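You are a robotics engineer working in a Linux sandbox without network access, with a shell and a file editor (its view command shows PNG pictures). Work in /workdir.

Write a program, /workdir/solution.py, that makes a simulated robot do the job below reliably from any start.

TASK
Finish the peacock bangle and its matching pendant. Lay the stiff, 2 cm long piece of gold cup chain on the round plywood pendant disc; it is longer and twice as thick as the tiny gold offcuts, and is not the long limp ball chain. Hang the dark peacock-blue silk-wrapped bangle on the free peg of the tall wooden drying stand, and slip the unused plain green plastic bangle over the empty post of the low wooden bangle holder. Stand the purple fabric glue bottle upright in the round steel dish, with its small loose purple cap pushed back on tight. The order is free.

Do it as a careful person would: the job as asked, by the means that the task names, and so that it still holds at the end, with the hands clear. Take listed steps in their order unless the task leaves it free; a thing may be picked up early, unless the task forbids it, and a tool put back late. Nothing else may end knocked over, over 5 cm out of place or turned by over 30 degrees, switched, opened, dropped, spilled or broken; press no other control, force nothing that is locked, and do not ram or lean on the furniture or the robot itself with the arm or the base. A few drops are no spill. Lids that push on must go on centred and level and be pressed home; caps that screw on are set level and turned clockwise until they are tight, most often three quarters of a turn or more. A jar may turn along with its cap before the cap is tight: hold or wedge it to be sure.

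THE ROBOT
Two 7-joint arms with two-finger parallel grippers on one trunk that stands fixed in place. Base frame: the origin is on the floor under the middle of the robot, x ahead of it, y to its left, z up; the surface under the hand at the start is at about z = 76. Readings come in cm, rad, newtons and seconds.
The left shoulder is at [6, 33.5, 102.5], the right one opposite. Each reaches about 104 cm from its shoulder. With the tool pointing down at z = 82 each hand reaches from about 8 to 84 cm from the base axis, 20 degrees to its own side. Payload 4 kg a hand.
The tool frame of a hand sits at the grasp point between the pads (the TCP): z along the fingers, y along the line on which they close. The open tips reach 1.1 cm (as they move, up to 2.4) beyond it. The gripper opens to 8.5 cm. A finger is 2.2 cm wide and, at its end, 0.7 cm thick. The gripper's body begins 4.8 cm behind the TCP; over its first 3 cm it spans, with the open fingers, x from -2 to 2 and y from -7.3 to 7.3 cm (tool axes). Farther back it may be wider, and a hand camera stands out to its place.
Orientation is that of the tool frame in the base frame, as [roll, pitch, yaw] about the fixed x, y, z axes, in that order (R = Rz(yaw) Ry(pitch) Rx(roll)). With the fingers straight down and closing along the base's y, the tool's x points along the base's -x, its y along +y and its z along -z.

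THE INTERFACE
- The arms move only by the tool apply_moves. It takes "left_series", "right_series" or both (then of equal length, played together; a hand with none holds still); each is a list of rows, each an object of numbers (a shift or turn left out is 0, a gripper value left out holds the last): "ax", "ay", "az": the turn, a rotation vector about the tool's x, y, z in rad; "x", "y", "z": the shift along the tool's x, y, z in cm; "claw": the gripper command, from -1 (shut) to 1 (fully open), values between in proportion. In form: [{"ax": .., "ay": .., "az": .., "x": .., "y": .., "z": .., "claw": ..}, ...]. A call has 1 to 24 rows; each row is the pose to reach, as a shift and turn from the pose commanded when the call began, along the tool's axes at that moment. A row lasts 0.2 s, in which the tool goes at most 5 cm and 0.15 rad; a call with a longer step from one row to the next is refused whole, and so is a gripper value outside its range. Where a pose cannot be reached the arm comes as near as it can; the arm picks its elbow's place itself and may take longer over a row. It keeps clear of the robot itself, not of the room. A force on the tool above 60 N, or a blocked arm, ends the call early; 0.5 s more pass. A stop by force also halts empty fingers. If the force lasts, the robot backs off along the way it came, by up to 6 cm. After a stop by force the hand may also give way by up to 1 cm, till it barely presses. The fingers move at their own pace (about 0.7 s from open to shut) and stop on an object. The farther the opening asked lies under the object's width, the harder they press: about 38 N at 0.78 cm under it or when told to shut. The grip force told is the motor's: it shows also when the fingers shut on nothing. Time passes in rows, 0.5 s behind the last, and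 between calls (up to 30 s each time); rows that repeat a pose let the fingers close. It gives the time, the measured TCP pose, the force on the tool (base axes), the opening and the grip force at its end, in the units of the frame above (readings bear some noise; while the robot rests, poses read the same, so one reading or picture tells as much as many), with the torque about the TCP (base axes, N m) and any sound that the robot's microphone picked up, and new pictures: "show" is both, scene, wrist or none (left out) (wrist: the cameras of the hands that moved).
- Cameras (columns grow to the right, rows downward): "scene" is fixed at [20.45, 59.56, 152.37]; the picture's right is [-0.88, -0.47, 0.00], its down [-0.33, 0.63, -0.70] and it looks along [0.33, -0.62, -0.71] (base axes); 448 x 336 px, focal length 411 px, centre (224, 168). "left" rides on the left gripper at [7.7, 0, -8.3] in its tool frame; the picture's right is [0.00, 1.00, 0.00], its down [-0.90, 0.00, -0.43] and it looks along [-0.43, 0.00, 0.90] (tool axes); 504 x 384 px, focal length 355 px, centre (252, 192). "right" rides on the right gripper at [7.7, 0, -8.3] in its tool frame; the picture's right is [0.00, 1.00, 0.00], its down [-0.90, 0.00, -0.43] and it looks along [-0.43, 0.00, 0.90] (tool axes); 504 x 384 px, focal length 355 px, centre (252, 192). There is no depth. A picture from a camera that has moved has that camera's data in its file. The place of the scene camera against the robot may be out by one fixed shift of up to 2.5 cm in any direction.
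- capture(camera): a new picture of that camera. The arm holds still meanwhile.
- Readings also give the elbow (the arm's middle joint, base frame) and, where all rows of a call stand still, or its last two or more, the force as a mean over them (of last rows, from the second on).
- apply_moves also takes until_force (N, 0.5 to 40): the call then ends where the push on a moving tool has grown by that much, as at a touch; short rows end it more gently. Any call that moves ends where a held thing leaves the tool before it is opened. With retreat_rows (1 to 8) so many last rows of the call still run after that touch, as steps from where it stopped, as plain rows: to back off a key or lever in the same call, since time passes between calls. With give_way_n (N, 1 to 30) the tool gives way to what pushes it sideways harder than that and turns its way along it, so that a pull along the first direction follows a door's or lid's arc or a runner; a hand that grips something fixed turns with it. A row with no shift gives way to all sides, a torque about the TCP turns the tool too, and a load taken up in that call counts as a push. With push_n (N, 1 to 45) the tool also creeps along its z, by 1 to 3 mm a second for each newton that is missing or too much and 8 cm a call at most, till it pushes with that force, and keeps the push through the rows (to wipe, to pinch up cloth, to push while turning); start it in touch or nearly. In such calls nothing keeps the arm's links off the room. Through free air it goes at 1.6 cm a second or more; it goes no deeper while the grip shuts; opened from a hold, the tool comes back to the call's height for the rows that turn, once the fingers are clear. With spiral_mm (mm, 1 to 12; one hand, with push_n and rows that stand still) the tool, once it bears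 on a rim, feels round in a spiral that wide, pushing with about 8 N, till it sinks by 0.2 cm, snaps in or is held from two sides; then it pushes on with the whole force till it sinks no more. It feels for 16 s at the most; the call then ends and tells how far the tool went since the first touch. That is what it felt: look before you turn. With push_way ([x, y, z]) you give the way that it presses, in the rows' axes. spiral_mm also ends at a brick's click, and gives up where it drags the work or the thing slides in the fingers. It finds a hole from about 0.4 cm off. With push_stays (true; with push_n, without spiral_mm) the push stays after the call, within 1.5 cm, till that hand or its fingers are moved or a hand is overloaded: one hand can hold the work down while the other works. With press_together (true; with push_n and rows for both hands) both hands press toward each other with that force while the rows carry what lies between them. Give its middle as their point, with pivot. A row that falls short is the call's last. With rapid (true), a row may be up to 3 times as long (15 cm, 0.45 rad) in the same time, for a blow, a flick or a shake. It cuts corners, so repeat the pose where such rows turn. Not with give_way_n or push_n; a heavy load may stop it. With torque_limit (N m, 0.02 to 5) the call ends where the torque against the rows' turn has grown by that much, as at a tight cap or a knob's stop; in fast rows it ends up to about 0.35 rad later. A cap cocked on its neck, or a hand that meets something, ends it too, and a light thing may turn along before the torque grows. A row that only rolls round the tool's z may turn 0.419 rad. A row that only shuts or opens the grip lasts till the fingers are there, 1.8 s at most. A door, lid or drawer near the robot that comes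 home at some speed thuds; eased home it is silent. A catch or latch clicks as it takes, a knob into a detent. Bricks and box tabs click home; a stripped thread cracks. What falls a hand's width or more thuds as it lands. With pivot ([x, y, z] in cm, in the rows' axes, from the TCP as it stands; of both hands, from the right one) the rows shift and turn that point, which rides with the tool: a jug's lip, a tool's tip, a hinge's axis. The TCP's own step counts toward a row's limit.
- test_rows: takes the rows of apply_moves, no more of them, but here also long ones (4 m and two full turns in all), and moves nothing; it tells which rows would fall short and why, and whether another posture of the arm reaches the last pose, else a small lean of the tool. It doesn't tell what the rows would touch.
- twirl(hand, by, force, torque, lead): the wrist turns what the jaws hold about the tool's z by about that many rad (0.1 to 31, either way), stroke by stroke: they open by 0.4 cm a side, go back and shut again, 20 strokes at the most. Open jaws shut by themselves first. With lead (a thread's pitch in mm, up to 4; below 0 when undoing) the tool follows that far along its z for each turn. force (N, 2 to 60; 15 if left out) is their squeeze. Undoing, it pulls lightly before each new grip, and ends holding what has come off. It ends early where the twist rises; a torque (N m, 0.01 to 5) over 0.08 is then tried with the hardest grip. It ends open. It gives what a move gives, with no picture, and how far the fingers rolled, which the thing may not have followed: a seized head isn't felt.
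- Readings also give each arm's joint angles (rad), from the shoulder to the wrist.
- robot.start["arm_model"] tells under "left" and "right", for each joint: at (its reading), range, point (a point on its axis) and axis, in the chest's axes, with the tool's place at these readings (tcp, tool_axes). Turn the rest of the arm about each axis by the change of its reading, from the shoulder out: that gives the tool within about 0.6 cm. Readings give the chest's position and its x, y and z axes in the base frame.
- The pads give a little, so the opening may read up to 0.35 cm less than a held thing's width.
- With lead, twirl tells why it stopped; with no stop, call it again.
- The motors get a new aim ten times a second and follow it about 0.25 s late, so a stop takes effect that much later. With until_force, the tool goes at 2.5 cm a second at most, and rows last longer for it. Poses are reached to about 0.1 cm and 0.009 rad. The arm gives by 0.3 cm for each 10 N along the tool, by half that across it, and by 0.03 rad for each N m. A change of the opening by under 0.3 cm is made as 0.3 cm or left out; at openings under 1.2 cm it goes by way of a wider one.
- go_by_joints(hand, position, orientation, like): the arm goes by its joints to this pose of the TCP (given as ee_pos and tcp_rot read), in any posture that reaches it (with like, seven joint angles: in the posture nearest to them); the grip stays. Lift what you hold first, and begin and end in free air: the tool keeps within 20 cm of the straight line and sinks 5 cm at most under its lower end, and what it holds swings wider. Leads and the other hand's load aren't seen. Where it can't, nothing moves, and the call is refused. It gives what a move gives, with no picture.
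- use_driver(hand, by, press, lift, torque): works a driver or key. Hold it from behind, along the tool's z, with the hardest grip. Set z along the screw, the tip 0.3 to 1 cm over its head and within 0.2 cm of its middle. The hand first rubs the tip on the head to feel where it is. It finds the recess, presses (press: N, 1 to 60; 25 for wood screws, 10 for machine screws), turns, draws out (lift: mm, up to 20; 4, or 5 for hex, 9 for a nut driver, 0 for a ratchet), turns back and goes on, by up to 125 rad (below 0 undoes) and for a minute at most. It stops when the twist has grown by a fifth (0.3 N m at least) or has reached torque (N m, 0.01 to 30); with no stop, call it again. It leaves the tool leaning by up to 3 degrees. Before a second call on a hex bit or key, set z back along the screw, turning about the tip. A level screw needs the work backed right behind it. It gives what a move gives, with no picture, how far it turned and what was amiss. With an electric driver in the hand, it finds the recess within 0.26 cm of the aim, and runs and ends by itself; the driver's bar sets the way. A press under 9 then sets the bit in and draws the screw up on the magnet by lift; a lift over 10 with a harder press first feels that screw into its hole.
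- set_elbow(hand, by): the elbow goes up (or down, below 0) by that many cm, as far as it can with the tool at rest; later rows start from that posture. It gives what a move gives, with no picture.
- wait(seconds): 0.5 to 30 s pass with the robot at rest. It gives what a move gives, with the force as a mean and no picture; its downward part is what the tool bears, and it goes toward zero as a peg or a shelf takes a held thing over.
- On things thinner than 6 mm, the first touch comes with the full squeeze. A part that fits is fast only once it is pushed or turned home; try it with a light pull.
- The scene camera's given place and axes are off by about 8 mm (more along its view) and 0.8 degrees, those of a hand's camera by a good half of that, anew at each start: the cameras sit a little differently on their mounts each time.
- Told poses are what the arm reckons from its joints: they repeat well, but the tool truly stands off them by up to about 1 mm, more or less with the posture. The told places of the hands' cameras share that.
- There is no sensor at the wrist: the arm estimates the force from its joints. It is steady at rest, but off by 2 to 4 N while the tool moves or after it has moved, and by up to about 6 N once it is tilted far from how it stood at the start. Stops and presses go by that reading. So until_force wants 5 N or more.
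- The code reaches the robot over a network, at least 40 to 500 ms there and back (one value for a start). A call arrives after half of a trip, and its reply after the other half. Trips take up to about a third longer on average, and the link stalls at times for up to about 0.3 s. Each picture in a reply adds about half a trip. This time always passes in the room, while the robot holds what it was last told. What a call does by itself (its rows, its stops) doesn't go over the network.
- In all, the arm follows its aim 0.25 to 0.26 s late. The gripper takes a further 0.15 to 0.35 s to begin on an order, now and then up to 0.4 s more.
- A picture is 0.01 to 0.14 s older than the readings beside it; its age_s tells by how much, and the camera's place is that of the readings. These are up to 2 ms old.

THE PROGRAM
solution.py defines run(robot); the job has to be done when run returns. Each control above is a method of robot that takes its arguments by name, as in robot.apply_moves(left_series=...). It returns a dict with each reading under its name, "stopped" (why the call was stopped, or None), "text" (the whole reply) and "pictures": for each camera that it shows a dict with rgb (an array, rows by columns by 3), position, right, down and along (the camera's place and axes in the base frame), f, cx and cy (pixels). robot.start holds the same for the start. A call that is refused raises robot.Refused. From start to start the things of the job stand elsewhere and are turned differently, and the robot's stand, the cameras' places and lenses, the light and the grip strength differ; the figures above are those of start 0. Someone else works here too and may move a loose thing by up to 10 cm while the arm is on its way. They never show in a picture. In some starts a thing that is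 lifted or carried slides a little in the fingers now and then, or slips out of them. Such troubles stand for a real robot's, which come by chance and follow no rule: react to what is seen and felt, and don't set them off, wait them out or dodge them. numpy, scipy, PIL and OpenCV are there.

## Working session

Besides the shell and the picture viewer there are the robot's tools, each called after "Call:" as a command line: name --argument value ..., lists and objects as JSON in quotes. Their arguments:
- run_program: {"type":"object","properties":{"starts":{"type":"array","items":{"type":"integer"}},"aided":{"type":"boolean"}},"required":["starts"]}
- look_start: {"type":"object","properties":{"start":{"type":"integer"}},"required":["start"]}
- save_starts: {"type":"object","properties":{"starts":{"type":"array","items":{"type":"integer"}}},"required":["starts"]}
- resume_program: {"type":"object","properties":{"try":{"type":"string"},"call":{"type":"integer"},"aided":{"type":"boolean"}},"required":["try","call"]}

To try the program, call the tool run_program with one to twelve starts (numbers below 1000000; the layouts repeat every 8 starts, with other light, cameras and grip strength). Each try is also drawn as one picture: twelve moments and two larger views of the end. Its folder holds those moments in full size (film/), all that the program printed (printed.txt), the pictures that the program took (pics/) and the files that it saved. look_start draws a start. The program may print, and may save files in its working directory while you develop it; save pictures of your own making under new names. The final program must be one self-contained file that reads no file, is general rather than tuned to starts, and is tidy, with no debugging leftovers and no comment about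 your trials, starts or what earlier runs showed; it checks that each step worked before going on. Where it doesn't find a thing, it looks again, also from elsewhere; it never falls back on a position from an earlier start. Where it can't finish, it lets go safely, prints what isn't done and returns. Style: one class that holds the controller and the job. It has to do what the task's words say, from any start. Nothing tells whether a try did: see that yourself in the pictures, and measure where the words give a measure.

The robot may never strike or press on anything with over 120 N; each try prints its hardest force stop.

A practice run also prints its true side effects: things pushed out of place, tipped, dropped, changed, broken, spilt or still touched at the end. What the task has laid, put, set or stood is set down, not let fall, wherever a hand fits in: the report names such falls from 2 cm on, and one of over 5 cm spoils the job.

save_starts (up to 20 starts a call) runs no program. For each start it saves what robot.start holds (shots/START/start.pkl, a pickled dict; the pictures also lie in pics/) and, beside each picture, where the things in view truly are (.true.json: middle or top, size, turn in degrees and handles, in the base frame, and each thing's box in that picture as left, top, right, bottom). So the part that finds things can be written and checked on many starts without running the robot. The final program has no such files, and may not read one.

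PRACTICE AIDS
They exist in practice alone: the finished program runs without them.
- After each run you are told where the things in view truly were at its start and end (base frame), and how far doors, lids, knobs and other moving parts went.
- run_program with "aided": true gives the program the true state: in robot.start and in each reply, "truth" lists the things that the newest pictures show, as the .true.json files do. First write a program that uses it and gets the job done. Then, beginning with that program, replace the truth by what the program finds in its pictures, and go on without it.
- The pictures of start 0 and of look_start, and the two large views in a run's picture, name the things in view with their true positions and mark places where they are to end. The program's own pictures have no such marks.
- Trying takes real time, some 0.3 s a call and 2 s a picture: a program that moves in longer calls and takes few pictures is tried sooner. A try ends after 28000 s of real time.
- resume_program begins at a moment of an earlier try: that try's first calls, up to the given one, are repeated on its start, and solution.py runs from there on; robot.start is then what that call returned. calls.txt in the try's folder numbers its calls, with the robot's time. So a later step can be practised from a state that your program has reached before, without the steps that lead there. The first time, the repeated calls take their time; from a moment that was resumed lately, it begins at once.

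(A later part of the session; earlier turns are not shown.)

```bash
cd /workdir; ls; cat build.sh; wc -l src/*.py solution.py; cat src/1_head.py
```

```text
__pycache__
build.sh
exp
pics
runs
shots
solution.py
src
start0
tools
view
#!/bin/bash
cd /workdir; cat src/[0-9]*.py > solution.py; [ "$1" = dev ] && cat src/dev.py >> solution.py; python3 -m py_compile solution.py && wc -l solution.py
   333 src/1_head.py
    67 src/2_core.py
   292 src/3_vision.py
   196 src/4_plan.py
   100 src/5_move.py
   308 src/6_job.py
    85 src/dev.py
  1381 solution.py
  2762 total
"""Finish the peacock bangle and its pendant with a two-armed robot.

The hand cameras survey the table and are calibrated on its grain. Each thing is a set of convex
parts whose outline is fitted to colour cues in several pictures. Grips and placings are chosen
by the room that they leave to hand and arm. Every pick and every placing is checked by eye just
before and just after it, and a step that did not work is planned anew from what is seen.

Lengths are in cm. A pose is a 4 x 4 matrix in the base frame.
"""
import itertools
from types import SimpleNamespace as Record

import cv2
import numpy as np
from scipy.ndimage import binary_dilation, binary_erosion
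from scipy.optimize import least_squares, minimize
from scipy.spatial import ConvexHull
from scipy.spatial.transform import Rotation

HANDS = ('left', 'right')
OTHER = {'left': 'right', 'right': 'left'}
SIDE = {'left': 1, 'right': -1}
AHEAD, LEFT, UP = np.eye(3)
DEGREE = np.pi / 180

TABLE_HEIGHT = 76.0                                          # refined by the calibration
WORK_AREA = ((20, 116), (-62, 62))

# What goes where, in the order of work.
DESTINATIONS = {'bottle': 'dish', 'cap': 'bottle', 'green': 'holder', 'peacock': 'stand',
                'chain': 'disc'}
BANGLES = ('green', 'peacock')

STAND_OFF = 9.0                                              # a straight approach or retreat
TOUCH = 40.0                                                 # the planning cost of a collision

# Errors that a fit allows for: shifts along x, y, z and turns about them.
RESTING = (0.5, 0.5, 0, 0, 0, 0.15)
LOOSE = (0.8, 0.8, 0.8, 0.25, 0.25, 0.25)
IN_HAND = (0.5, 0.03, 0.5, 0.01, 0.15, 0.01)

# Camera places (x, y, z) and tool headings and tilts of the left hand's survey; the right mirrors.
SURVEY = ((52, 32, 124, 15, 20), (50, 10, 122, -55, 20), (66, 2, 120, -35, 30),
          (84, 6, 118, -15, 40), (88, 26, 120, 5, 38), (74, 22, 120, 35, 32),
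          (64, 20, 114, 55, 30), (48, 30, 116, -5, 45))

# How each thing is taken and put.
#   contact: where the pads meet its axis; sink: how far their lowest corner goes below that;
#   floor: how high they stay above its underside; angles: between fingers and axis, best first;
#   width, opening, squeeze: its width, and the openings asked before and while it is held;
#   run_up: the straight last stretch of a placing; play: the error that may be taken out unseen;
#   limits: how far it may end from its goal across and along that stretch, and in degrees.
HANDLING = {
    'bottle': Record(contact=7.2, sink=1.3, floor=0.5, angles=(57, 50, 64, 72, 82), width=3.8,
                     opening=6.0, squeeze=0, run_up=4.5, play=1.0, limits=(1.6, 0.7, 7)),
    'cap': Record(contact=1.7, sink=0.8, floor=0.2, angles=(55, 47, 63, 38), width=1.2,
                  opening=3.0, squeeze=0, run_up=3.8, play=0.15, limits=(0.45, 0.5, 15)),
    'green': Record(contact=0, sink=0.3, floor=0.35, angles=(35, 43, 27, 50), width=6.8,
                    opening=8.3, squeeze=0, run_up=10.0, play=1.5, limits=(2.5, 1.0, 20)),
    'peacock': Record(contact=0, sink=0.3, floor=0.35, angles=(42, 35, 49, 27), width=7.0,
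                      opening=8.5, squeeze=6.1, run_up=7.5, play=1.5, limits=(1.3, 3.2, 40)),
    'chain': Record(contact=0.2, sink=0, floor=0.4, angles=(0, 8, 16, 24, 32), width=0.37,
                    opening=1.6, squeeze=0, run_up=7.0, play=1.5, limits=(2.0, 0.7, 20)),
}


# ---------------------------------------------------------------------------------- geometry

def frame(axes=np.eye(3), place=(0, 0, 0)):
    pose = np.eye(4)
    pose[:3, :3], pose[:3, 3] = axes, place
    return pose


def turn(vector):
    return cv2.Rodrigues(np.array(vector, float))[0]


def turn_vector(axes):
    return Rotation.from_matrix(axes).as_rotvec()


def swing(source, target):
    """The rotation vector that takes one unit vector to another by the shortest way."""
    normal = np.cross(source, target)
    sine = np.linalg.norm(normal)
    return normal * np.arctan2(sine, source @ target) / max(sine, 1e-9)


def wrapped(angle):
    return (angle + np.pi) % (2 * np.pi) - np.pi


def carried(pose, points):
    return np.asarray(points) @ pose[:3, :3].T + pose[:3, 3]


def shifted(pose, by):
    return frame(pose[:3, :3], pose[:3, 3] + by)


def apart(first, second):
    """The distance and the angle between two poses."""
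    return (np.linalg.norm(first[:3, 3] - second[:3, 3]),
            np.linalg.norm(turn_vector(first[:3, :3].T @ second[:3, :3])))


def between(start, end, stride=3.5):
    """Poses on the straight way from one pose to another, each within one row of the last."""
    distance, angle = apart(start, end)
    count = int(max(distance / stride, angle / 0.12)) + 1
    vector = turn_vector(start[:3, :3].T @ end[:3, :3])
    return [frame(start[:3, :3] @ turn(vector * share),
                  start[:3, 3] + (end[:3, 3] - start[:3, 3]) * share)
            for share in np.arange(1, count + 1) / count]


def drawn_back(tool, by):
    return shifted(tool, -by * tool[:3, 2])


def leaning(heading, tilt, flipped=False):
    """Tool axes with the fingers leaning from straight down towards a heading.

    The camera is on the upper side of the hand, or on the lower side when flipped.
    """
    down = np.diag([-1, 1, -1] if flipped else [1, -1, -1])
    return turn(UP * heading) @ turn(-LEFT * tilt) @ down


def from_segment(points, start, end):
    """The distances of points from a line segment."""
    line = end - start
    share = np.clip((points - start) @ line / (line @ line), 0, 1)
    return np.linalg.norm(points - start - share[:, None] * line, axis=1)


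def ramp(values, low, high):
    return np.clip((values - low) / (high - low), 0, 1)


def paint(canvas, pixels, value):
    """Fill the convex hull of some pixel positions."""
    hull = cv2.convexHull(np.round(np.clip(pixels, -5e3, 5e3) * 16).astype(np.int32))
    cv2.fillConvexPoly(canvas, hull, value, cv2.LINE_8, 4)


# ------------------------------------------------------------------------------------ shapes

def block(x, y, z):
    return np.array(list(itertools.product(x, y, z)), float)


def revolved(sections, angles=np.arange(20) * np.pi / 10):
    """Corners of (radius, height) sections turned about z."""
    return np.array([[r * np.cos(a), r * np.sin(a), z] for r, z in sections for a in angles])


def hollow(sections, count=20):
    """A ring with this cross-section, as convex pieces."""
    return [revolved(sections, np.array([i, i + 1]) * 2 * np.pi / count) for i in range(count)]


def hoop(radius, wall, width):
    return hollow(list(itertools.product((radius - wall, radius), (-width / 2, width / 2))))


def rod(radius, start, end):
    start, end = np.array(start, float), np.array(end, float)
    length = np.linalg.norm(end - start)
    pose = frame(turn(swing(UP, (end - start) / length)), start)
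    return carried(pose, revolved([(radius, 0), (radius, length)]))


def skin(parts, spacing=0.4):
    """Points that cover the surfaces of convex parts."""
    points = []
    for corners in parts:
        for a, b, c in corners[ConvexHull(corners).simplices]:
            steps = int(max(map(np.linalg.norm, (a - b, b - c, c - a))) / spacing) + 1
            i, j = np.tril_indices(steps + 1)
            points.append(a + np.outer(i / steps, b - a) + np.outer(j / steps, c - b))
    points = np.concatenate(points)
    return points[np.unique(np.round(points / spacing), axis=0, return_index=True)[1]]


def thing(title, parts, rests, level, round_when_upright=True, solid=None, aloof=1):
    """Describe a thing.

    parts: (colour cue, corners) of its convex parts; the first cue is its main colour.
    rests: (axes, height of its origin) for each way in which it may lie on the table.
    level: the height in its own frame at which its main colour is looked for.
    solid: its parts as an obstacle, if they differ from those that are seen.
    aloof: how much its main colour just beside its outline counts against a match.
    """
    corners = np.concatenate([part for _, part in parts])
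    low, high = corners.min(axis=0), corners.max(axis=0)
    return Record(title=title, parts=parts, rests=rests, level=level, corners=corners,
                  colours=list(dict.fromkeys(colour for colour, _ in parts)), least_match=0.4,
                  middle=(low + high) / 2, size=np.linalg.norm(high - low),
                  round_when_upright=round_when_upright, aloof=aloof,
                  points=skin(solid or [part for _, part in parts]))


UPRIGHT, LYING, MIRRORED = np.eye(3), turn(LEFT * np.pi / 2), np.diag([1, -1, 1])
PEG_TIP, PEG_RADIUS = np.array([-5.5, -5.5, 16.2]), 0.5      # the free peg runs along +x
POST_FOOT, POST_HEIGHT = np.array([-4.6, 0, 1.4]), 7.7       # the empty post
DISH_FLOOR, DISC_TOP, CAP_SEAT, NOZZLE_TIP = 0.7, 0.3, 12.1, 14.6
BANGLE_BORE = 3.1

THINGS = {
    'bottle': thing(
        'glue bottle',
        [('purple', revolved([(1.9, 0), (1.9, 9.9)])),
         ('white', revolved([(1.9, 9.9), (1.7, 10.4), (1.15, 10.8)])),
         ('white', revolved([(1.15, 10.8), (1.15, CAP_SEAT)])),
         ('white', revolved([(0.48, CAP_SEAT), (0.13, NOZZLE_TIP)]))],
        [(LYING, 1.9), (UPRIGHT, 0), (turn(LEFT * 65 * DEGREE), 2.4)], 5),
    'cap': thing(
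        'glue cap', [('purple', revolved([(0.7, 0), (0.45, 3)]))],
        [(UPRIGHT, 0), (turn(LEFT * 95 * DEGREE), 0.7)], 1.5),
    'green': thing(
        'green bangle', [('green', part) for part in hoop(3.4, 0.35, 1.2)],
        [(UPRIGHT, 0.6), (UPRIGHT, 2.0)], 0),
    'peacock': thing(
        'peacock bangle', [('peacock', part) for part in hoop(3.5, 0.4, 1.3)],
        [(UPRIGHT, 0.65), (UPRIGHT, 2.05)], 0),
    'stand': thing(
        'drying stand',
        [('wood', block((-6, 6), (-10, 10), (0, 1.4))),
         ('wood', block((3.5, 5.5), (-1.25, 1.25), (1.4, 15))),
         ('wood', block((3.5, 5.5), (-7.5, 7.5), (15, 17.5))),
         ('wood', rod(PEG_RADIUS, PEG_TIP, PEG_TIP + 9 * AHEAD)),
         ('wood', rod(PEG_RADIUS, (-5.5, 5.5, 16.2), (3.5, 5.5, 16.2))),
         ('thing', rod(3.6, (-3.4, 5.5, 13.7), (2.6, 5.5, 13.7)))],
        [(UPRIGHT, 0), (MIRRORED, 0)], 1.4, round_when_upright=False),
    'holder': thing(
        'bangle holder',
        [('wood', block((-9.5, 9.5), (-5, 5), (0, 1.4))),
         ('wood', rod(0.9, POST_FOOT, POST_FOOT + POST_HEIGHT * UP)),
         ('wood', rod(0.9, (4.6, 0, 7.5), (4.6, 0, 9.1))),
         ('thing', rod(3.4, (4.6, 0, 1.4), (4.6, 0, 7.5)))],
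        [(UPRIGHT, 0)], 1.4, round_when_upright=False),
    'dish': thing(
        'steel dish', [('thing', revolved([(3.2, 1), (4.75, 3.1)]))], [(UPRIGHT, 0)], 3.1,
        solid=hollow([(2.6, DISH_FLOOR), (3.4, 0), (4.6, 3.1), (4.75, 3.1)])),
    'disc': thing(
        'pendant disc', [('wood', revolved([(3, 0), (3, DISC_TOP)]))], [(UPRIGHT, 0)], DISC_TOP),
    'chain': thing(
        'cup chain', [('gold', block((-1, 1), (-0.19, 0.19), (0, 0.35)))],
        [(UPRIGHT, 0), (UPRIGHT, 1.4)], 0.2, round_when_upright=False, aloof=3),
}


# -------------------------------------------------------------------------------------- hand

CAMERA_PLACE = np.array([7.7, 0, -8.3])                      # in the tool frame
PAD_HALF_WIDTH, FULL_OPENING, LINK_RADIUS = 1.1, 8.5, 4.8


def tip_reach(opening):
    """How far the finger tips stand beyond the tool's centre; their links swing on an arc."""
    return np.sqrt(5.75 ** 2 - (opening / 2 - 0.55) ** 2) - 3.3


def hand_boxes(opening, load=None):
    """The hand and its load as rounded boxes in the tool frame, and the room each should keep."""
    tip, half = tip_reach(opening), opening / 2
    finger = [((-1.1, 1.1), (half, half + 0.65), (tip - 3.75, tip), 0, 0.5),
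              ((-0.8, 0.8), (half + 0.65, half + 1.25), (tip - 4.5, tip - 0.5), 0, 0.5),
              ((-1.5, 1.5), (half, half + 3), (tip - 6.2, tip - 3.75), 0, 1.2),
              ((-2, 2), (1, 5.6 + 0.2 * opening), (-9.8, tip - 6), 0, 1.5)]
    body = [((-2, 2), (-2.5, 2.5), (-10, -4.8), 0, 1.5),
            ((-5.4, -3), (-2, 2), (-12, -8.2), 0, 2),
            ((4, 10), (-1.3, 1.3), (-11.7, -8.3), 0, 2),
            ((3.5, 8), (-4.6, 4.6), (-16.4, -14.2), 0, 2.5),
            ((0, 0), (0, 0), (-25, -11), 3.9, 2.5),
            ((0, 0), (0, 0), (-31, -28), 5.5, 3)]
    mirror = [(x, (-y[1], -y[0]), z, radius, room) for x, y, z, radius, room in finger]
    boxes = finger + mirror + body
    if load is not None:
        boxes.append((*zip(load.min(axis=0), load.max(axis=0)), 0, 0.9))
    limits = np.array([box[:3] for box in boxes], float)
    return Record(middle=limits.mean(axis=2), half=np.ptp(limits, axis=2) / 2,
                  radius=np.array([box[3] for box in boxes]),
                  room=np.array([box[4] for box in boxes]))


def hand_parts(opening, margin):
    """The corners of the hand's boxes, grown by a margin."""
    boxes = hand_boxes(opening)
    halves = boxes.half + boxes.radius[:, None] + margin
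    return boxes.middle[:, None] + halves[:, None] * block((-1, 1), (-1, 1), (-1, 1))


# ------------------------------------------------------------------------------------ colour

TABLE_COLOUR = np.array([0.66, 1, 0.92])


def white_balance(pictures):
    """Channel gains that bring the green table top to its reference colour."""
    pixels = np.concatenate([cv2.blur(rgb, (5, 5))[::6, ::6].reshape(-1, 3) for rgb in pictures])
    pixels = pixels + 1.0
    red, green = pixels[:, 0], pixels[:, 1]
    table = pixels[(green > 1.12 * red) & (green > 40) & (green < 130)]
    return TABLE_COLOUR / np.median(table / table[:, 1:2], axis=0) if len(table) else np.ones(3)


def colour_cues(rgb, gains):
    """For each colour, how much every pixel looks like it (0 to 1); 'thing' is all but table."""
    gains = gains.astype(np.float32)
    image = cv2.GaussianBlur(rgb.astype(np.float32), (0, 0), 0.7) * gains
    logs = np.log(image + 6)
    red, blue = logs[..., 0] - logs[..., 1], logs[..., 2] - logs[..., 1]
    yellow = np.log((image[..., 0] + 20) / (image[..., 2] + 20))
    thin_yellow = cv2.morphologyEx(yellow, cv2.MORPH_TOPHAT,
                                   cv2.getStructuringElement(cv2.MORPH_ELLIPSE, (17, 17)))
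    purple = ramp(blue, 0.2, 0.45) * ramp(red, -0.1, 0.05) * ramp(blue - red, -0.1, 0.1)
    teal = ramp(red, -0.55, -0.75) * ramp(blue, -0.2, -0.1)
    slate = ramp(blue, 0.02, 0.09) * ramp(red, -0.05, -0.15)
    bright, warm = image.min(axis=2), ramp(red, -0.28, -0.16)
    return {
        'purple': cv2.morphologyEx(purple, cv2.MORPH_CLOSE, np.ones((7, 7))),
        'green': ramp(red, -0.5, -0.75) * ramp(blue, -0.18, -0.32),
        'peacock': np.maximum(teal, slate) * ramp(blue, 0.4, 0.3),
        'gold': ramp(thin_yellow, 0.15, 0.7) * ramp(yellow, -0.1, 0.15),
        'white': warm * ramp(bright, 70, 120) * ramp(abs(blue + 0.03), 0.27, 0.17),
        'wood': warm * np.maximum(ramp(blue, -0.08, -0.18), ramp(bright, 170, 200)),
        'thing': np.maximum.reduce([warm, ramp(blue, 0.08, 0.2), ramp(blue, -0.25, -0.35),
                                    ramp(red, -0.65, -0.85)]),
    }
```

```bash
cd /workdir; cat src/2_core.py src/3_vision.py
```

```text
class Setback(Exception):
    """A step did not work out and has to be planned anew."""


class BangleJob:
    """The controller and the job."""

    def __init__(self, robot):
        self.robot = robot
        self.state = dict(robot.start)
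        self.random = np.random.default_rng(0)
        self.table = TABLE_HEIGHT
        self.mounts = {hand: np.eye(4) for hand in HANDS}    # corrections of the told cameras
        self.gains = {hand: np.ones(3) for hand in HANDS}
        self.arms = {hand: self.measure_arm(robot.start['arm_model'][hand]) for hand in HANDS}
        self.clutter = np.empty((0, 3))                      # points on all that is not the job's
        self.places = {}                                     # poses of the things that lie free
        self.held = None                                     # name, hand and pose in the tool
        self.last_seen = {}                                  # where things were before they went
        self.way_out = None                                  # hand and stations to back off along
        self.capped = False
        self.surveys = 0
        self.failed = []                                     # plans whose grasp did not work

    # -------------------------------------------------------------------------------- readings

    def call(self, control, **arguments):
        reply = getattr(self.robot, control)(**arguments)
        self.state.update(reply)
        return reply

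    def tool(self, hand):
        axes = Rotation.from_euler('xyz', self.state[hand + '_tcp_rot']).as_matrix()
        return frame(axes, self.state[hand + '_ee_pos'])

    def opening(self, hand):
        return float(np.clip(self.state[hand + '_opening'], 0, FULL_OPENING))

    def known(self):
        """The poses of all things whose place is known, the held one included."""
        if not self.held:
            return dict(self.places)
        return {**self.places, self.held.name: self.tool(self.held.hand) @ self.held.grip}

    def known_parts(self, but=None):
        return [carried(pose, corners) for name, pose in self.known().items() if name != but
                for _, corners in THINGS[name].parts]

    def measure_arm(self, model):
        """The shoulder's place and the lengths of upper arm, forearm and hand."""
        shoulder, elbow, wrist = np.array(model['point'])[[1, 3, 5]]
        return Record(shoulder=shoulder + self.state['chest position'],
                      upper=np.linalg.norm(elbow - shoulder), fore=np.linalg.norm(wrist - elbow),
                      hand=np.linalg.norm(model['tcp'] - wrist))

    def arm_parts(self, hand, margin):
        """An arm as it stands, as short convex parts."""
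        tool, arm = self.tool(hand), self.arms[hand]
        parts = list(carried(tool, hand_parts(self.opening(hand), margin)))
        joints = [tool[:3, 3] - arm.hand * tool[:3, 2], self.state[hand + '_elbow'],
                  arm.shoulder, arm.shoulder - 28 * UP]
        for start, end in zip(joints, joints[1:]):
            stations = np.linspace(start, end, 9)
            parts += [rod(LINK_RADIUS + 1 + margin, a, b) for a, b in zip(stations, stations[1:])]
        return parts

    # -------------------------------------------------------------------------------- pictures

    def as_view(self, hand, picture):
        """A picture with its camera's pose and the robot's own shape at that moment."""
        axes = np.column_stack([picture[key] for key in ('right', 'down', 'along')])
        lens = np.array([[picture['f'], 0, picture['cx'] - 0.5],
                         [0, picture['f'], picture['cy'] - 0.5], [0, 0, 1]])
        return Record(hand=hand, rgb=picture['rgb'], lens=lens, cues=None, hidden=None,
                      told=frame(axes, picture['position']),
                      robot_parts=[part for h in HANDS for part in self.arm_parts(h, 0.15)])

    def capture(self, hand):
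        return self.as_view(hand, self.call('capture', camera=hand)['pictures'][hand])

    def camera(self, view):
        return view.told @ self.mounts[view.hand]

    def projector(self, view):
        """The 3 x 4 matrix from the base frame to a picture's homogeneous pixels."""
        return view.lens @ np.linalg.inv(self.camera(view))[:3]

    def cover(self, view, parts):
        """The pixels that some convex parts cover."""
        canvas, projector = np.zeros(view.rgb.shape[:2], np.uint8), self.projector(view)
        for corners in parts:
            seen = carried(projector, corners)
            if seen[:, 2].min() > 1:
                paint(canvas, seen[:, :2] / seen[:, 2:], 1)
        return canvas > 0

    def cue(self, view, colour):
        if view.cues is None:
            view.cues = colour_cues(view.rgb, self.gains[view.hand])
        return view.cues[colour]

    def hidden(self, view, parts=()):
        """The pixels that the robot or some more parts cover."""
        if view.hidden is None:
            view.hidden = self.cover(view, view.robot_parts)
        return view.hidden | self.cover(view, parts)

    def calibrate(self, views):
        """Find how the hand cameras sit, and the table's height, from its grain in many views."""
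        for hand in HANDS:
            self.gains[hand] = white_balance([view.rgb for view in views if view.hand == hand])
        sift, matcher = cv2.SIFT_create(1500, contrastThreshold=0.01), cv2.BFMatcher()
        features = []
        for view in views:
            table = cv2.blur(self.cue(view, 'thing'), (9, 9)) < 0.2
            grey = cv2.cvtColor(view.rgb, cv2.COLOR_RGB2GRAY)
            keys, codes = sift.detectAndCompute(grey, table.astype(np.uint8))
            if len(keys) >= 10:
                pixels = np.array([[key.pt[0] - 0.25, key.pt[1] - 0.25, 1] for key in keys])
                features.append((view, pixels @ np.linalg.inv(view.lens).T, codes))

        def adopt(errors):
            for hand, error in zip(HANDS, errors[:12].reshape(2, 6)):
                self.mounts[hand] = frame(turn(error[3:]), error[:3])
            self.table = TABLE_HEIGHT + errors[12]

        def on_table(view, rays):
            camera = self.camera(view)
            rays = rays @ camera[:3, :3].T
            return camera[:2, 3] + rays[:, :2] * (self.table - camera[2, 3]) / rays[:, 2:]

        pairs = []
        for (one, rays, codes), (two, other_rays, other_codes) in \
                itertools.combinations(features, 2):
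            matches = np.array([(best.queryIdx, best.trainIdx) for best, second
                                in matcher.knnMatch(codes, other_codes, k=2)
                                if best.distance < 0.8 * second.distance], int).reshape(-1, 2)
            a, b = rays[matches[:, 0]], other_rays[matches[:, 1]]
            spots, other_spots = on_table(one, a), on_table(two, b)
            near = np.flatnonzero(np.linalg.norm(spots - other_spots, axis=1) < 4)
            if len(near) >= 10:
                agree = cv2.estimateAffine2D(spots[near], other_spots[near],
                                             ransacReprojThreshold=0.2)[1]
                kept = self.random.permutation(near[agree.ravel() > 0])[:40]
                if len(kept) >= 10:
                    pairs.append((one, a[kept], two, b[kept]))

        def residuals(errors):
            adopt(errors)
            expected = np.array(([0.5] * 3 + [0.01] * 3) * 2 + [0.5])
            return np.concatenate([(on_table(one, a) - on_table(two, b)).ravel()
                                   for one, a, two, b in pairs] + [0.1 * errors / expected])

        adopt(least_squares(residuals, np.zeros(13), loss='soft_l1', f_scale=0.1).x)

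    def from_above(self, view, image, height, cell):
        """A picture laid out on a level plane over the work area; rows run along y."""
        (x0, x1), (y0, y1) = WORK_AREA
        plane = np.array([[cell, 0, x0], [0, cell, y0], [0, 0, height], [0, 0, 1]])
        size = int((x1 - x0) / cell), int((y1 - y0) / cell)
        return cv2.warpPerspective(image.astype(np.float32), self.projector(view) @ plane, size,
                                   flags=cv2.INTER_LINEAR | cv2.WARP_INVERSE_MAP)

    def fused(self, views, layers, height, cell):
        """The mean of (values, validity) layers on a level plane, and how many views see it."""
        total = sum(self.from_above(view, np.dstack([values * valid, valid]), height, cell)
                    for view, (values, valid) in zip(views, layers))
        return total[..., 0] / np.maximum(total[..., 1], 0.5), total[..., 1]

    def map_clutter(self, views):
        """Carve away all space through which the table is seen; what stays is in the way."""
        cell, heights = 0.5, self.table + np.arange(0.5, 20, 0.8)
        layers = [(self.cue(view, 'thing') > 0.5,
                   ~binary_dilation(self.hidden(view, self.known_parts()), iterations=4))
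                  for view in views]
        share, count = np.stack([self.fused(views, layers, z, cell) for z in heights], axis=-1)
        solid = np.logical_and.accumulate((share > 0.8) & (count > 0.9), axis=2)
        bare = ((share[..., 0] < 0.3) & (count[..., 0] > 0.9)).sum(axis=0) * cell > 20
        solid[:, :bare.argmax() + 3] = False                 # the floor before the table's edge
        y, x, z = np.nonzero(solid & ~binary_erosion(solid))
        self.clutter = np.column_stack([WORK_AREA[0][0] + x * cell, WORK_AREA[1][0] + y * cell,
                                        heights[z]])

    # -------------------------------------------------------------------------- fitting outlines

    def patch(self, view, name, pose, margin):
        """A cut of a view round a thing: its colour cues, and where they can be believed."""
        shape, projector = THINGS[name], self.projector(view)
        seen = carried(projector, carried(pose, shape.corners))
        if seen[:, 2].min() < 2:
            return None
        pixels, per_cm = seen[:, :2] / seen[:, 2:], view.lens[0, 0] / seen[:, 2].mean()
        low, high = pixels.min(axis=0) - margin * per_cm, pixels.max(axis=0) + margin * per_cm
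        if (high < 0).any() or (low > view.rgb.shape[1::-1]).any():
            return None
        zoom = 140 / (high - low).max()
        cut = np.array([[zoom, 0, -zoom * low[0]], [0, zoom, -zoom * low[1]], [0, 0, 1]])
        size = tuple(int(length) for length in (high - low) * zoom + 1)
        eye = self.camera(view)[:3, 3]
        others = self.known_parts(but=name)
        layers = []
        for colour in shape.colours + ['thing']:
            own = carried(pose, np.concatenate(
                [corners for cue, corners in shape.parts if colour in (cue, 'thing')]))
            farthest, lowest = np.linalg.norm(own - eye, axis=1).max(), own[:, 2].min()
            before = [part for part in others if colour in ('wood', 'thing') or (
                part[:, 2].max() > lowest + 0.3
                and np.linalg.norm(part - eye, axis=1).min() < farthest)]
            cue, valid = self.cue(view, colour), ~self.hidden(view, before)
            if colour in ('purple', 'green'):                # the robot never has these colours
                valid |= (cue > 0.5) & ~self.cover(view, before)
            layers.append(cv2.warpAffine(np.dstack([cue * valid, valid]), cut[:2], size))
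        parts = sorted(shape.parts, reverse=True, key=lambda part: np.linalg.norm(
            carried(pose, part[1]) - eye, axis=1).max())
        ends = np.cumsum([len(corners) for _, corners in parts])
        patch = Record(projector=cut @ projector, per_cm=per_cm * zoom, detail=per_cm,
                       hits=np.array(layers)[:-1, ..., 0], valid=np.array(layers)[:-1, ..., 1],
                       clutter=layers[-1][..., 0],
                       corners=np.concatenate([corners for _, corners in parts]),
                       parts=[(shape.colours.index(colour) + 1, slice(end - len(corners), end))
                              for (colour, corners), end in zip(parts, ends)])
        labels = self.outline(patch, pose)
        patch.visible = self.inside(labels, patch.valid) / max((labels > 0).sum(), 1)
        return patch

    @staticmethod
    def outline(patch, pose):
        """The thing drawn into a patch: 0 outside, else the number of the part's colour."""
        seen = carried(patch.projector @ pose, patch.corners)
        pixels = seen[:, :2] / np.maximum(seen[:, 2:], 1)
        labels = np.zeros(patch.valid.shape[1:], np.uint8)
        for label, corners in patch.parts:
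            paint(labels, pixels[corners], label)
        return labels

    @staticmethod
    def inside(labels, layers):
        return sum(float(np.vdot(layer, (labels == i + 1).astype(np.float32)))
                   for i, layer in enumerate(layers))

    def fit(self, name, pose, views, spread, axes=np.eye(3)):
        """Move a thing's outline onto its colours in the best of the views.

        spread gives the errors to expect in three shifts along and three turns about the given
        axes; 0 holds one fixed. The match is the share of the outline that has the thing's
        colours, less the share of its surroundings that has them too.
        """
        spread = np.array(spread, float)
        margin = 0.8 + 1.5 * spread[:3].max() + 0.3 * spread[3:].max() * THINGS[name].size
        patches = [patch for patch in (self.patch(view, name, pose, margin) for view in views)
                   if patch and patch.visible > 0.08]
        patches = sorted(patches, key=lambda p: -p.visible ** 2 * p.detail)[:5]
        if not patches:
            return Record(pose=pose, match=0.0, visible=0.0, cluttered=0.0)
        free, middle = np.flatnonzero(spread), carried(pose, THINGS[name].middle)
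        area = sum(self.inside(self.outline(p, pose), p.valid) / p.per_cm ** 2 for p in patches)

        def moved(steps):
            change = np.zeros(6)
            change[free] = steps * spread[free]
            rotation = turn(axes @ change[3:])
            return frame(rotation, middle - rotation @ middle + axes @ change[:3]) @ pose

        def misfit(steps, weights):
            trial = moved(steps)
            gain = sum(self.inside(self.outline(patch, trial), layers) / patch.per_cm ** 2
                       for patch, layers in zip(patches, weights))
            return 0.005 * steps @ steps - gain / area

        steps = np.zeros(len(free))
        for blur, stride in ((0.5 * spread[:3].max(), 0.7), (0.02, 0.2)) if len(free) else ():
            weights = [[cv2.GaussianBlur(layer, (0, 0), blur * patch.per_cm)
                        for layer in 2 * patch.hits - patch.valid] for patch in patches]
            simplex = np.vstack([steps, steps + stride * np.eye(len(free))])
            steps = minimize(misfit, steps, (weights,), 'Nelder-Mead', options=dict(
                initial_simplex=simplex, xatol=0.03, fatol=1, maxfev=50 * len(free))).x
        pose, sums = moved(steps), np.zeros(7)
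        for patch in patches:
            labels = self.outline(patch, pose)
            gap = cv2.distanceTransform((labels == 0).astype(np.uint8), cv2.DIST_L2, 3)
            rim = (gap > 0.25 * patch.per_cm) & (gap < 0.8 * patch.per_cm)
            sums += np.array([self.inside(labels, patch.hits), self.inside(labels, patch.valid),
                              patch.hits[0][rim].sum(), patch.valid[0][rim].sum(),
                              patch.clutter[rim].sum(), rim.sum(),
                              (labels > 0).sum()]) / patch.per_cm ** 2
        hits, valid, rim_hits, rim_valid, rim_clutter, rim_whole, whole = sums
        match = hits / (valid + 1e-6) - THINGS[name].aloof * rim_hits / (rim_valid + 1e-6)
        return Record(pose=pose, match=match, visible=valid / (whole + 1e-6),
                      cluttered=rim_clutter / (rim_whole + 1e-6))

    def guesses(self, name, views):
        """Poses in which a thing's shape from above suits its main colour, the best first."""
        shape = THINGS[name]
        cell = min(0.4, shape.size / 16)
        layers = [(self.cue(view, shape.colours[0]), ~self.hidden(view)) for view in views]
        reach = int((shape.size / 2 + 1.5) / cell)
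        found = []
        for rest, lift in shape.rests:
            height = self.table + lift + shape.level * rest[2, 2]
            colour, count = self.fused(views, layers, height, cell)
            turns = 1 if shape.round_when_upright and rest is UPRIGHT else 24
            poses, scores = [], []
            for yaw in np.arange(turns) * 2 * np.pi / turns:
                axes = turn(UP * yaw) @ rest
                pose = frame(axes, -(axes @ shape.middle) * [1, 1, 0])
                stamp = np.zeros((2 * reach + 1, 2 * reach + 1), np.uint8)
                for cue, corners in shape.parts:
                    if cue == shape.colours[0] and corners[:, 2].min() < shape.level:
                        paint(stamp, carried(pose, corners)[:, :2] / cell + reach, 1)
                gap = cv2.distanceTransform(1 - stamp, cv2.DIST_L2, 3) * cell
                rim = (gap > 0.2) & (gap < 0.5 + 2 * cell)
                kernel = (stamp / stamp.sum() - shape.aloof * rim / rim.sum()).astype(np.float32)
                scores.append(cv2.filter2D(colour, -1, kernel, borderType=cv2.BORDER_CONSTANT))
                poses.append(pose)
            best = np.max(scores, axis=0) * np.clip(0.4 + 0.3 * count, 0, 1)
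            for _ in range(3):
                y, x = np.unravel_index(best.argmax(), best.shape)
                if best[y, x] < 0.15:
                    break
                index = np.argmax([score[y, x] for score in scores])
                place = [WORK_AREA[0][0] + x * cell, WORK_AREA[1][0] + y * cell, self.table + lift]
                for i in {index, (index + turns // 2) % turns}:
                    found.append((best[y, x], shifted(poses[i], place)))
                cv2.circle(best, (int(x), int(y)), int(0.5 * shape.size / cell), 0, -1)
        found.sort(key=lambda guess: -guess[0])
        return [pose for score, pose in found if score > 0.6 * found[0][0]][:8]

    def search(self, name, views):
        """Find a thing anywhere in some views, and note where it is. True if it was found."""
        self.places.pop(name, None)
        views = [view for view in views if view.told[2, 2] < -0.55]
        fits = [self.fit(name, pose, views, RESTING) for pose in self.guesses(name, views)]
        if name in DESTINATIONS and name != 'chain':
            if fits:                                         # it may lean on something
                best = max(fits, key=lambda fit: fit.match)
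                fits.append(self.fit(name, best.pose, views, LOOSE))
                fits[-1].match -= 0.1
            if DESTINATIONS[name] in self.places:            # or have fallen into its place
                goal = self.goal(name)
                fits.append(self.fit(name, frame(turn(swing(UP, goal.axis)), goal.place), views,
                                     LOOSE))
                fits[-1].match -= 0.05
        ranks = [fit.match * min(1, 2 * fit.visible) - 0.5 * fit.cluttered for fit in fits]
        if fits and max(ranks) > THINGS[name].least_match:
            self.places[name] = fits[np.argmax(ranks)].pose
        return name in self.places

    def confirm(self, name, views, spread=RESTING):
        """Whether a thing is still seen about where it was; if so its pose is refined."""
        pose = self.places[name]
        if THINGS[name].round_when_upright and abs(pose[2, 2]) > 0.99:
            spread = spread[:5] + (0,)
        fit = self.fit(name, pose, views, spread)
        if fit.match < THINGS[name].least_match or fit.visible < 0.1:
            return False
        self.places[name] = fit.pose
        return True
```

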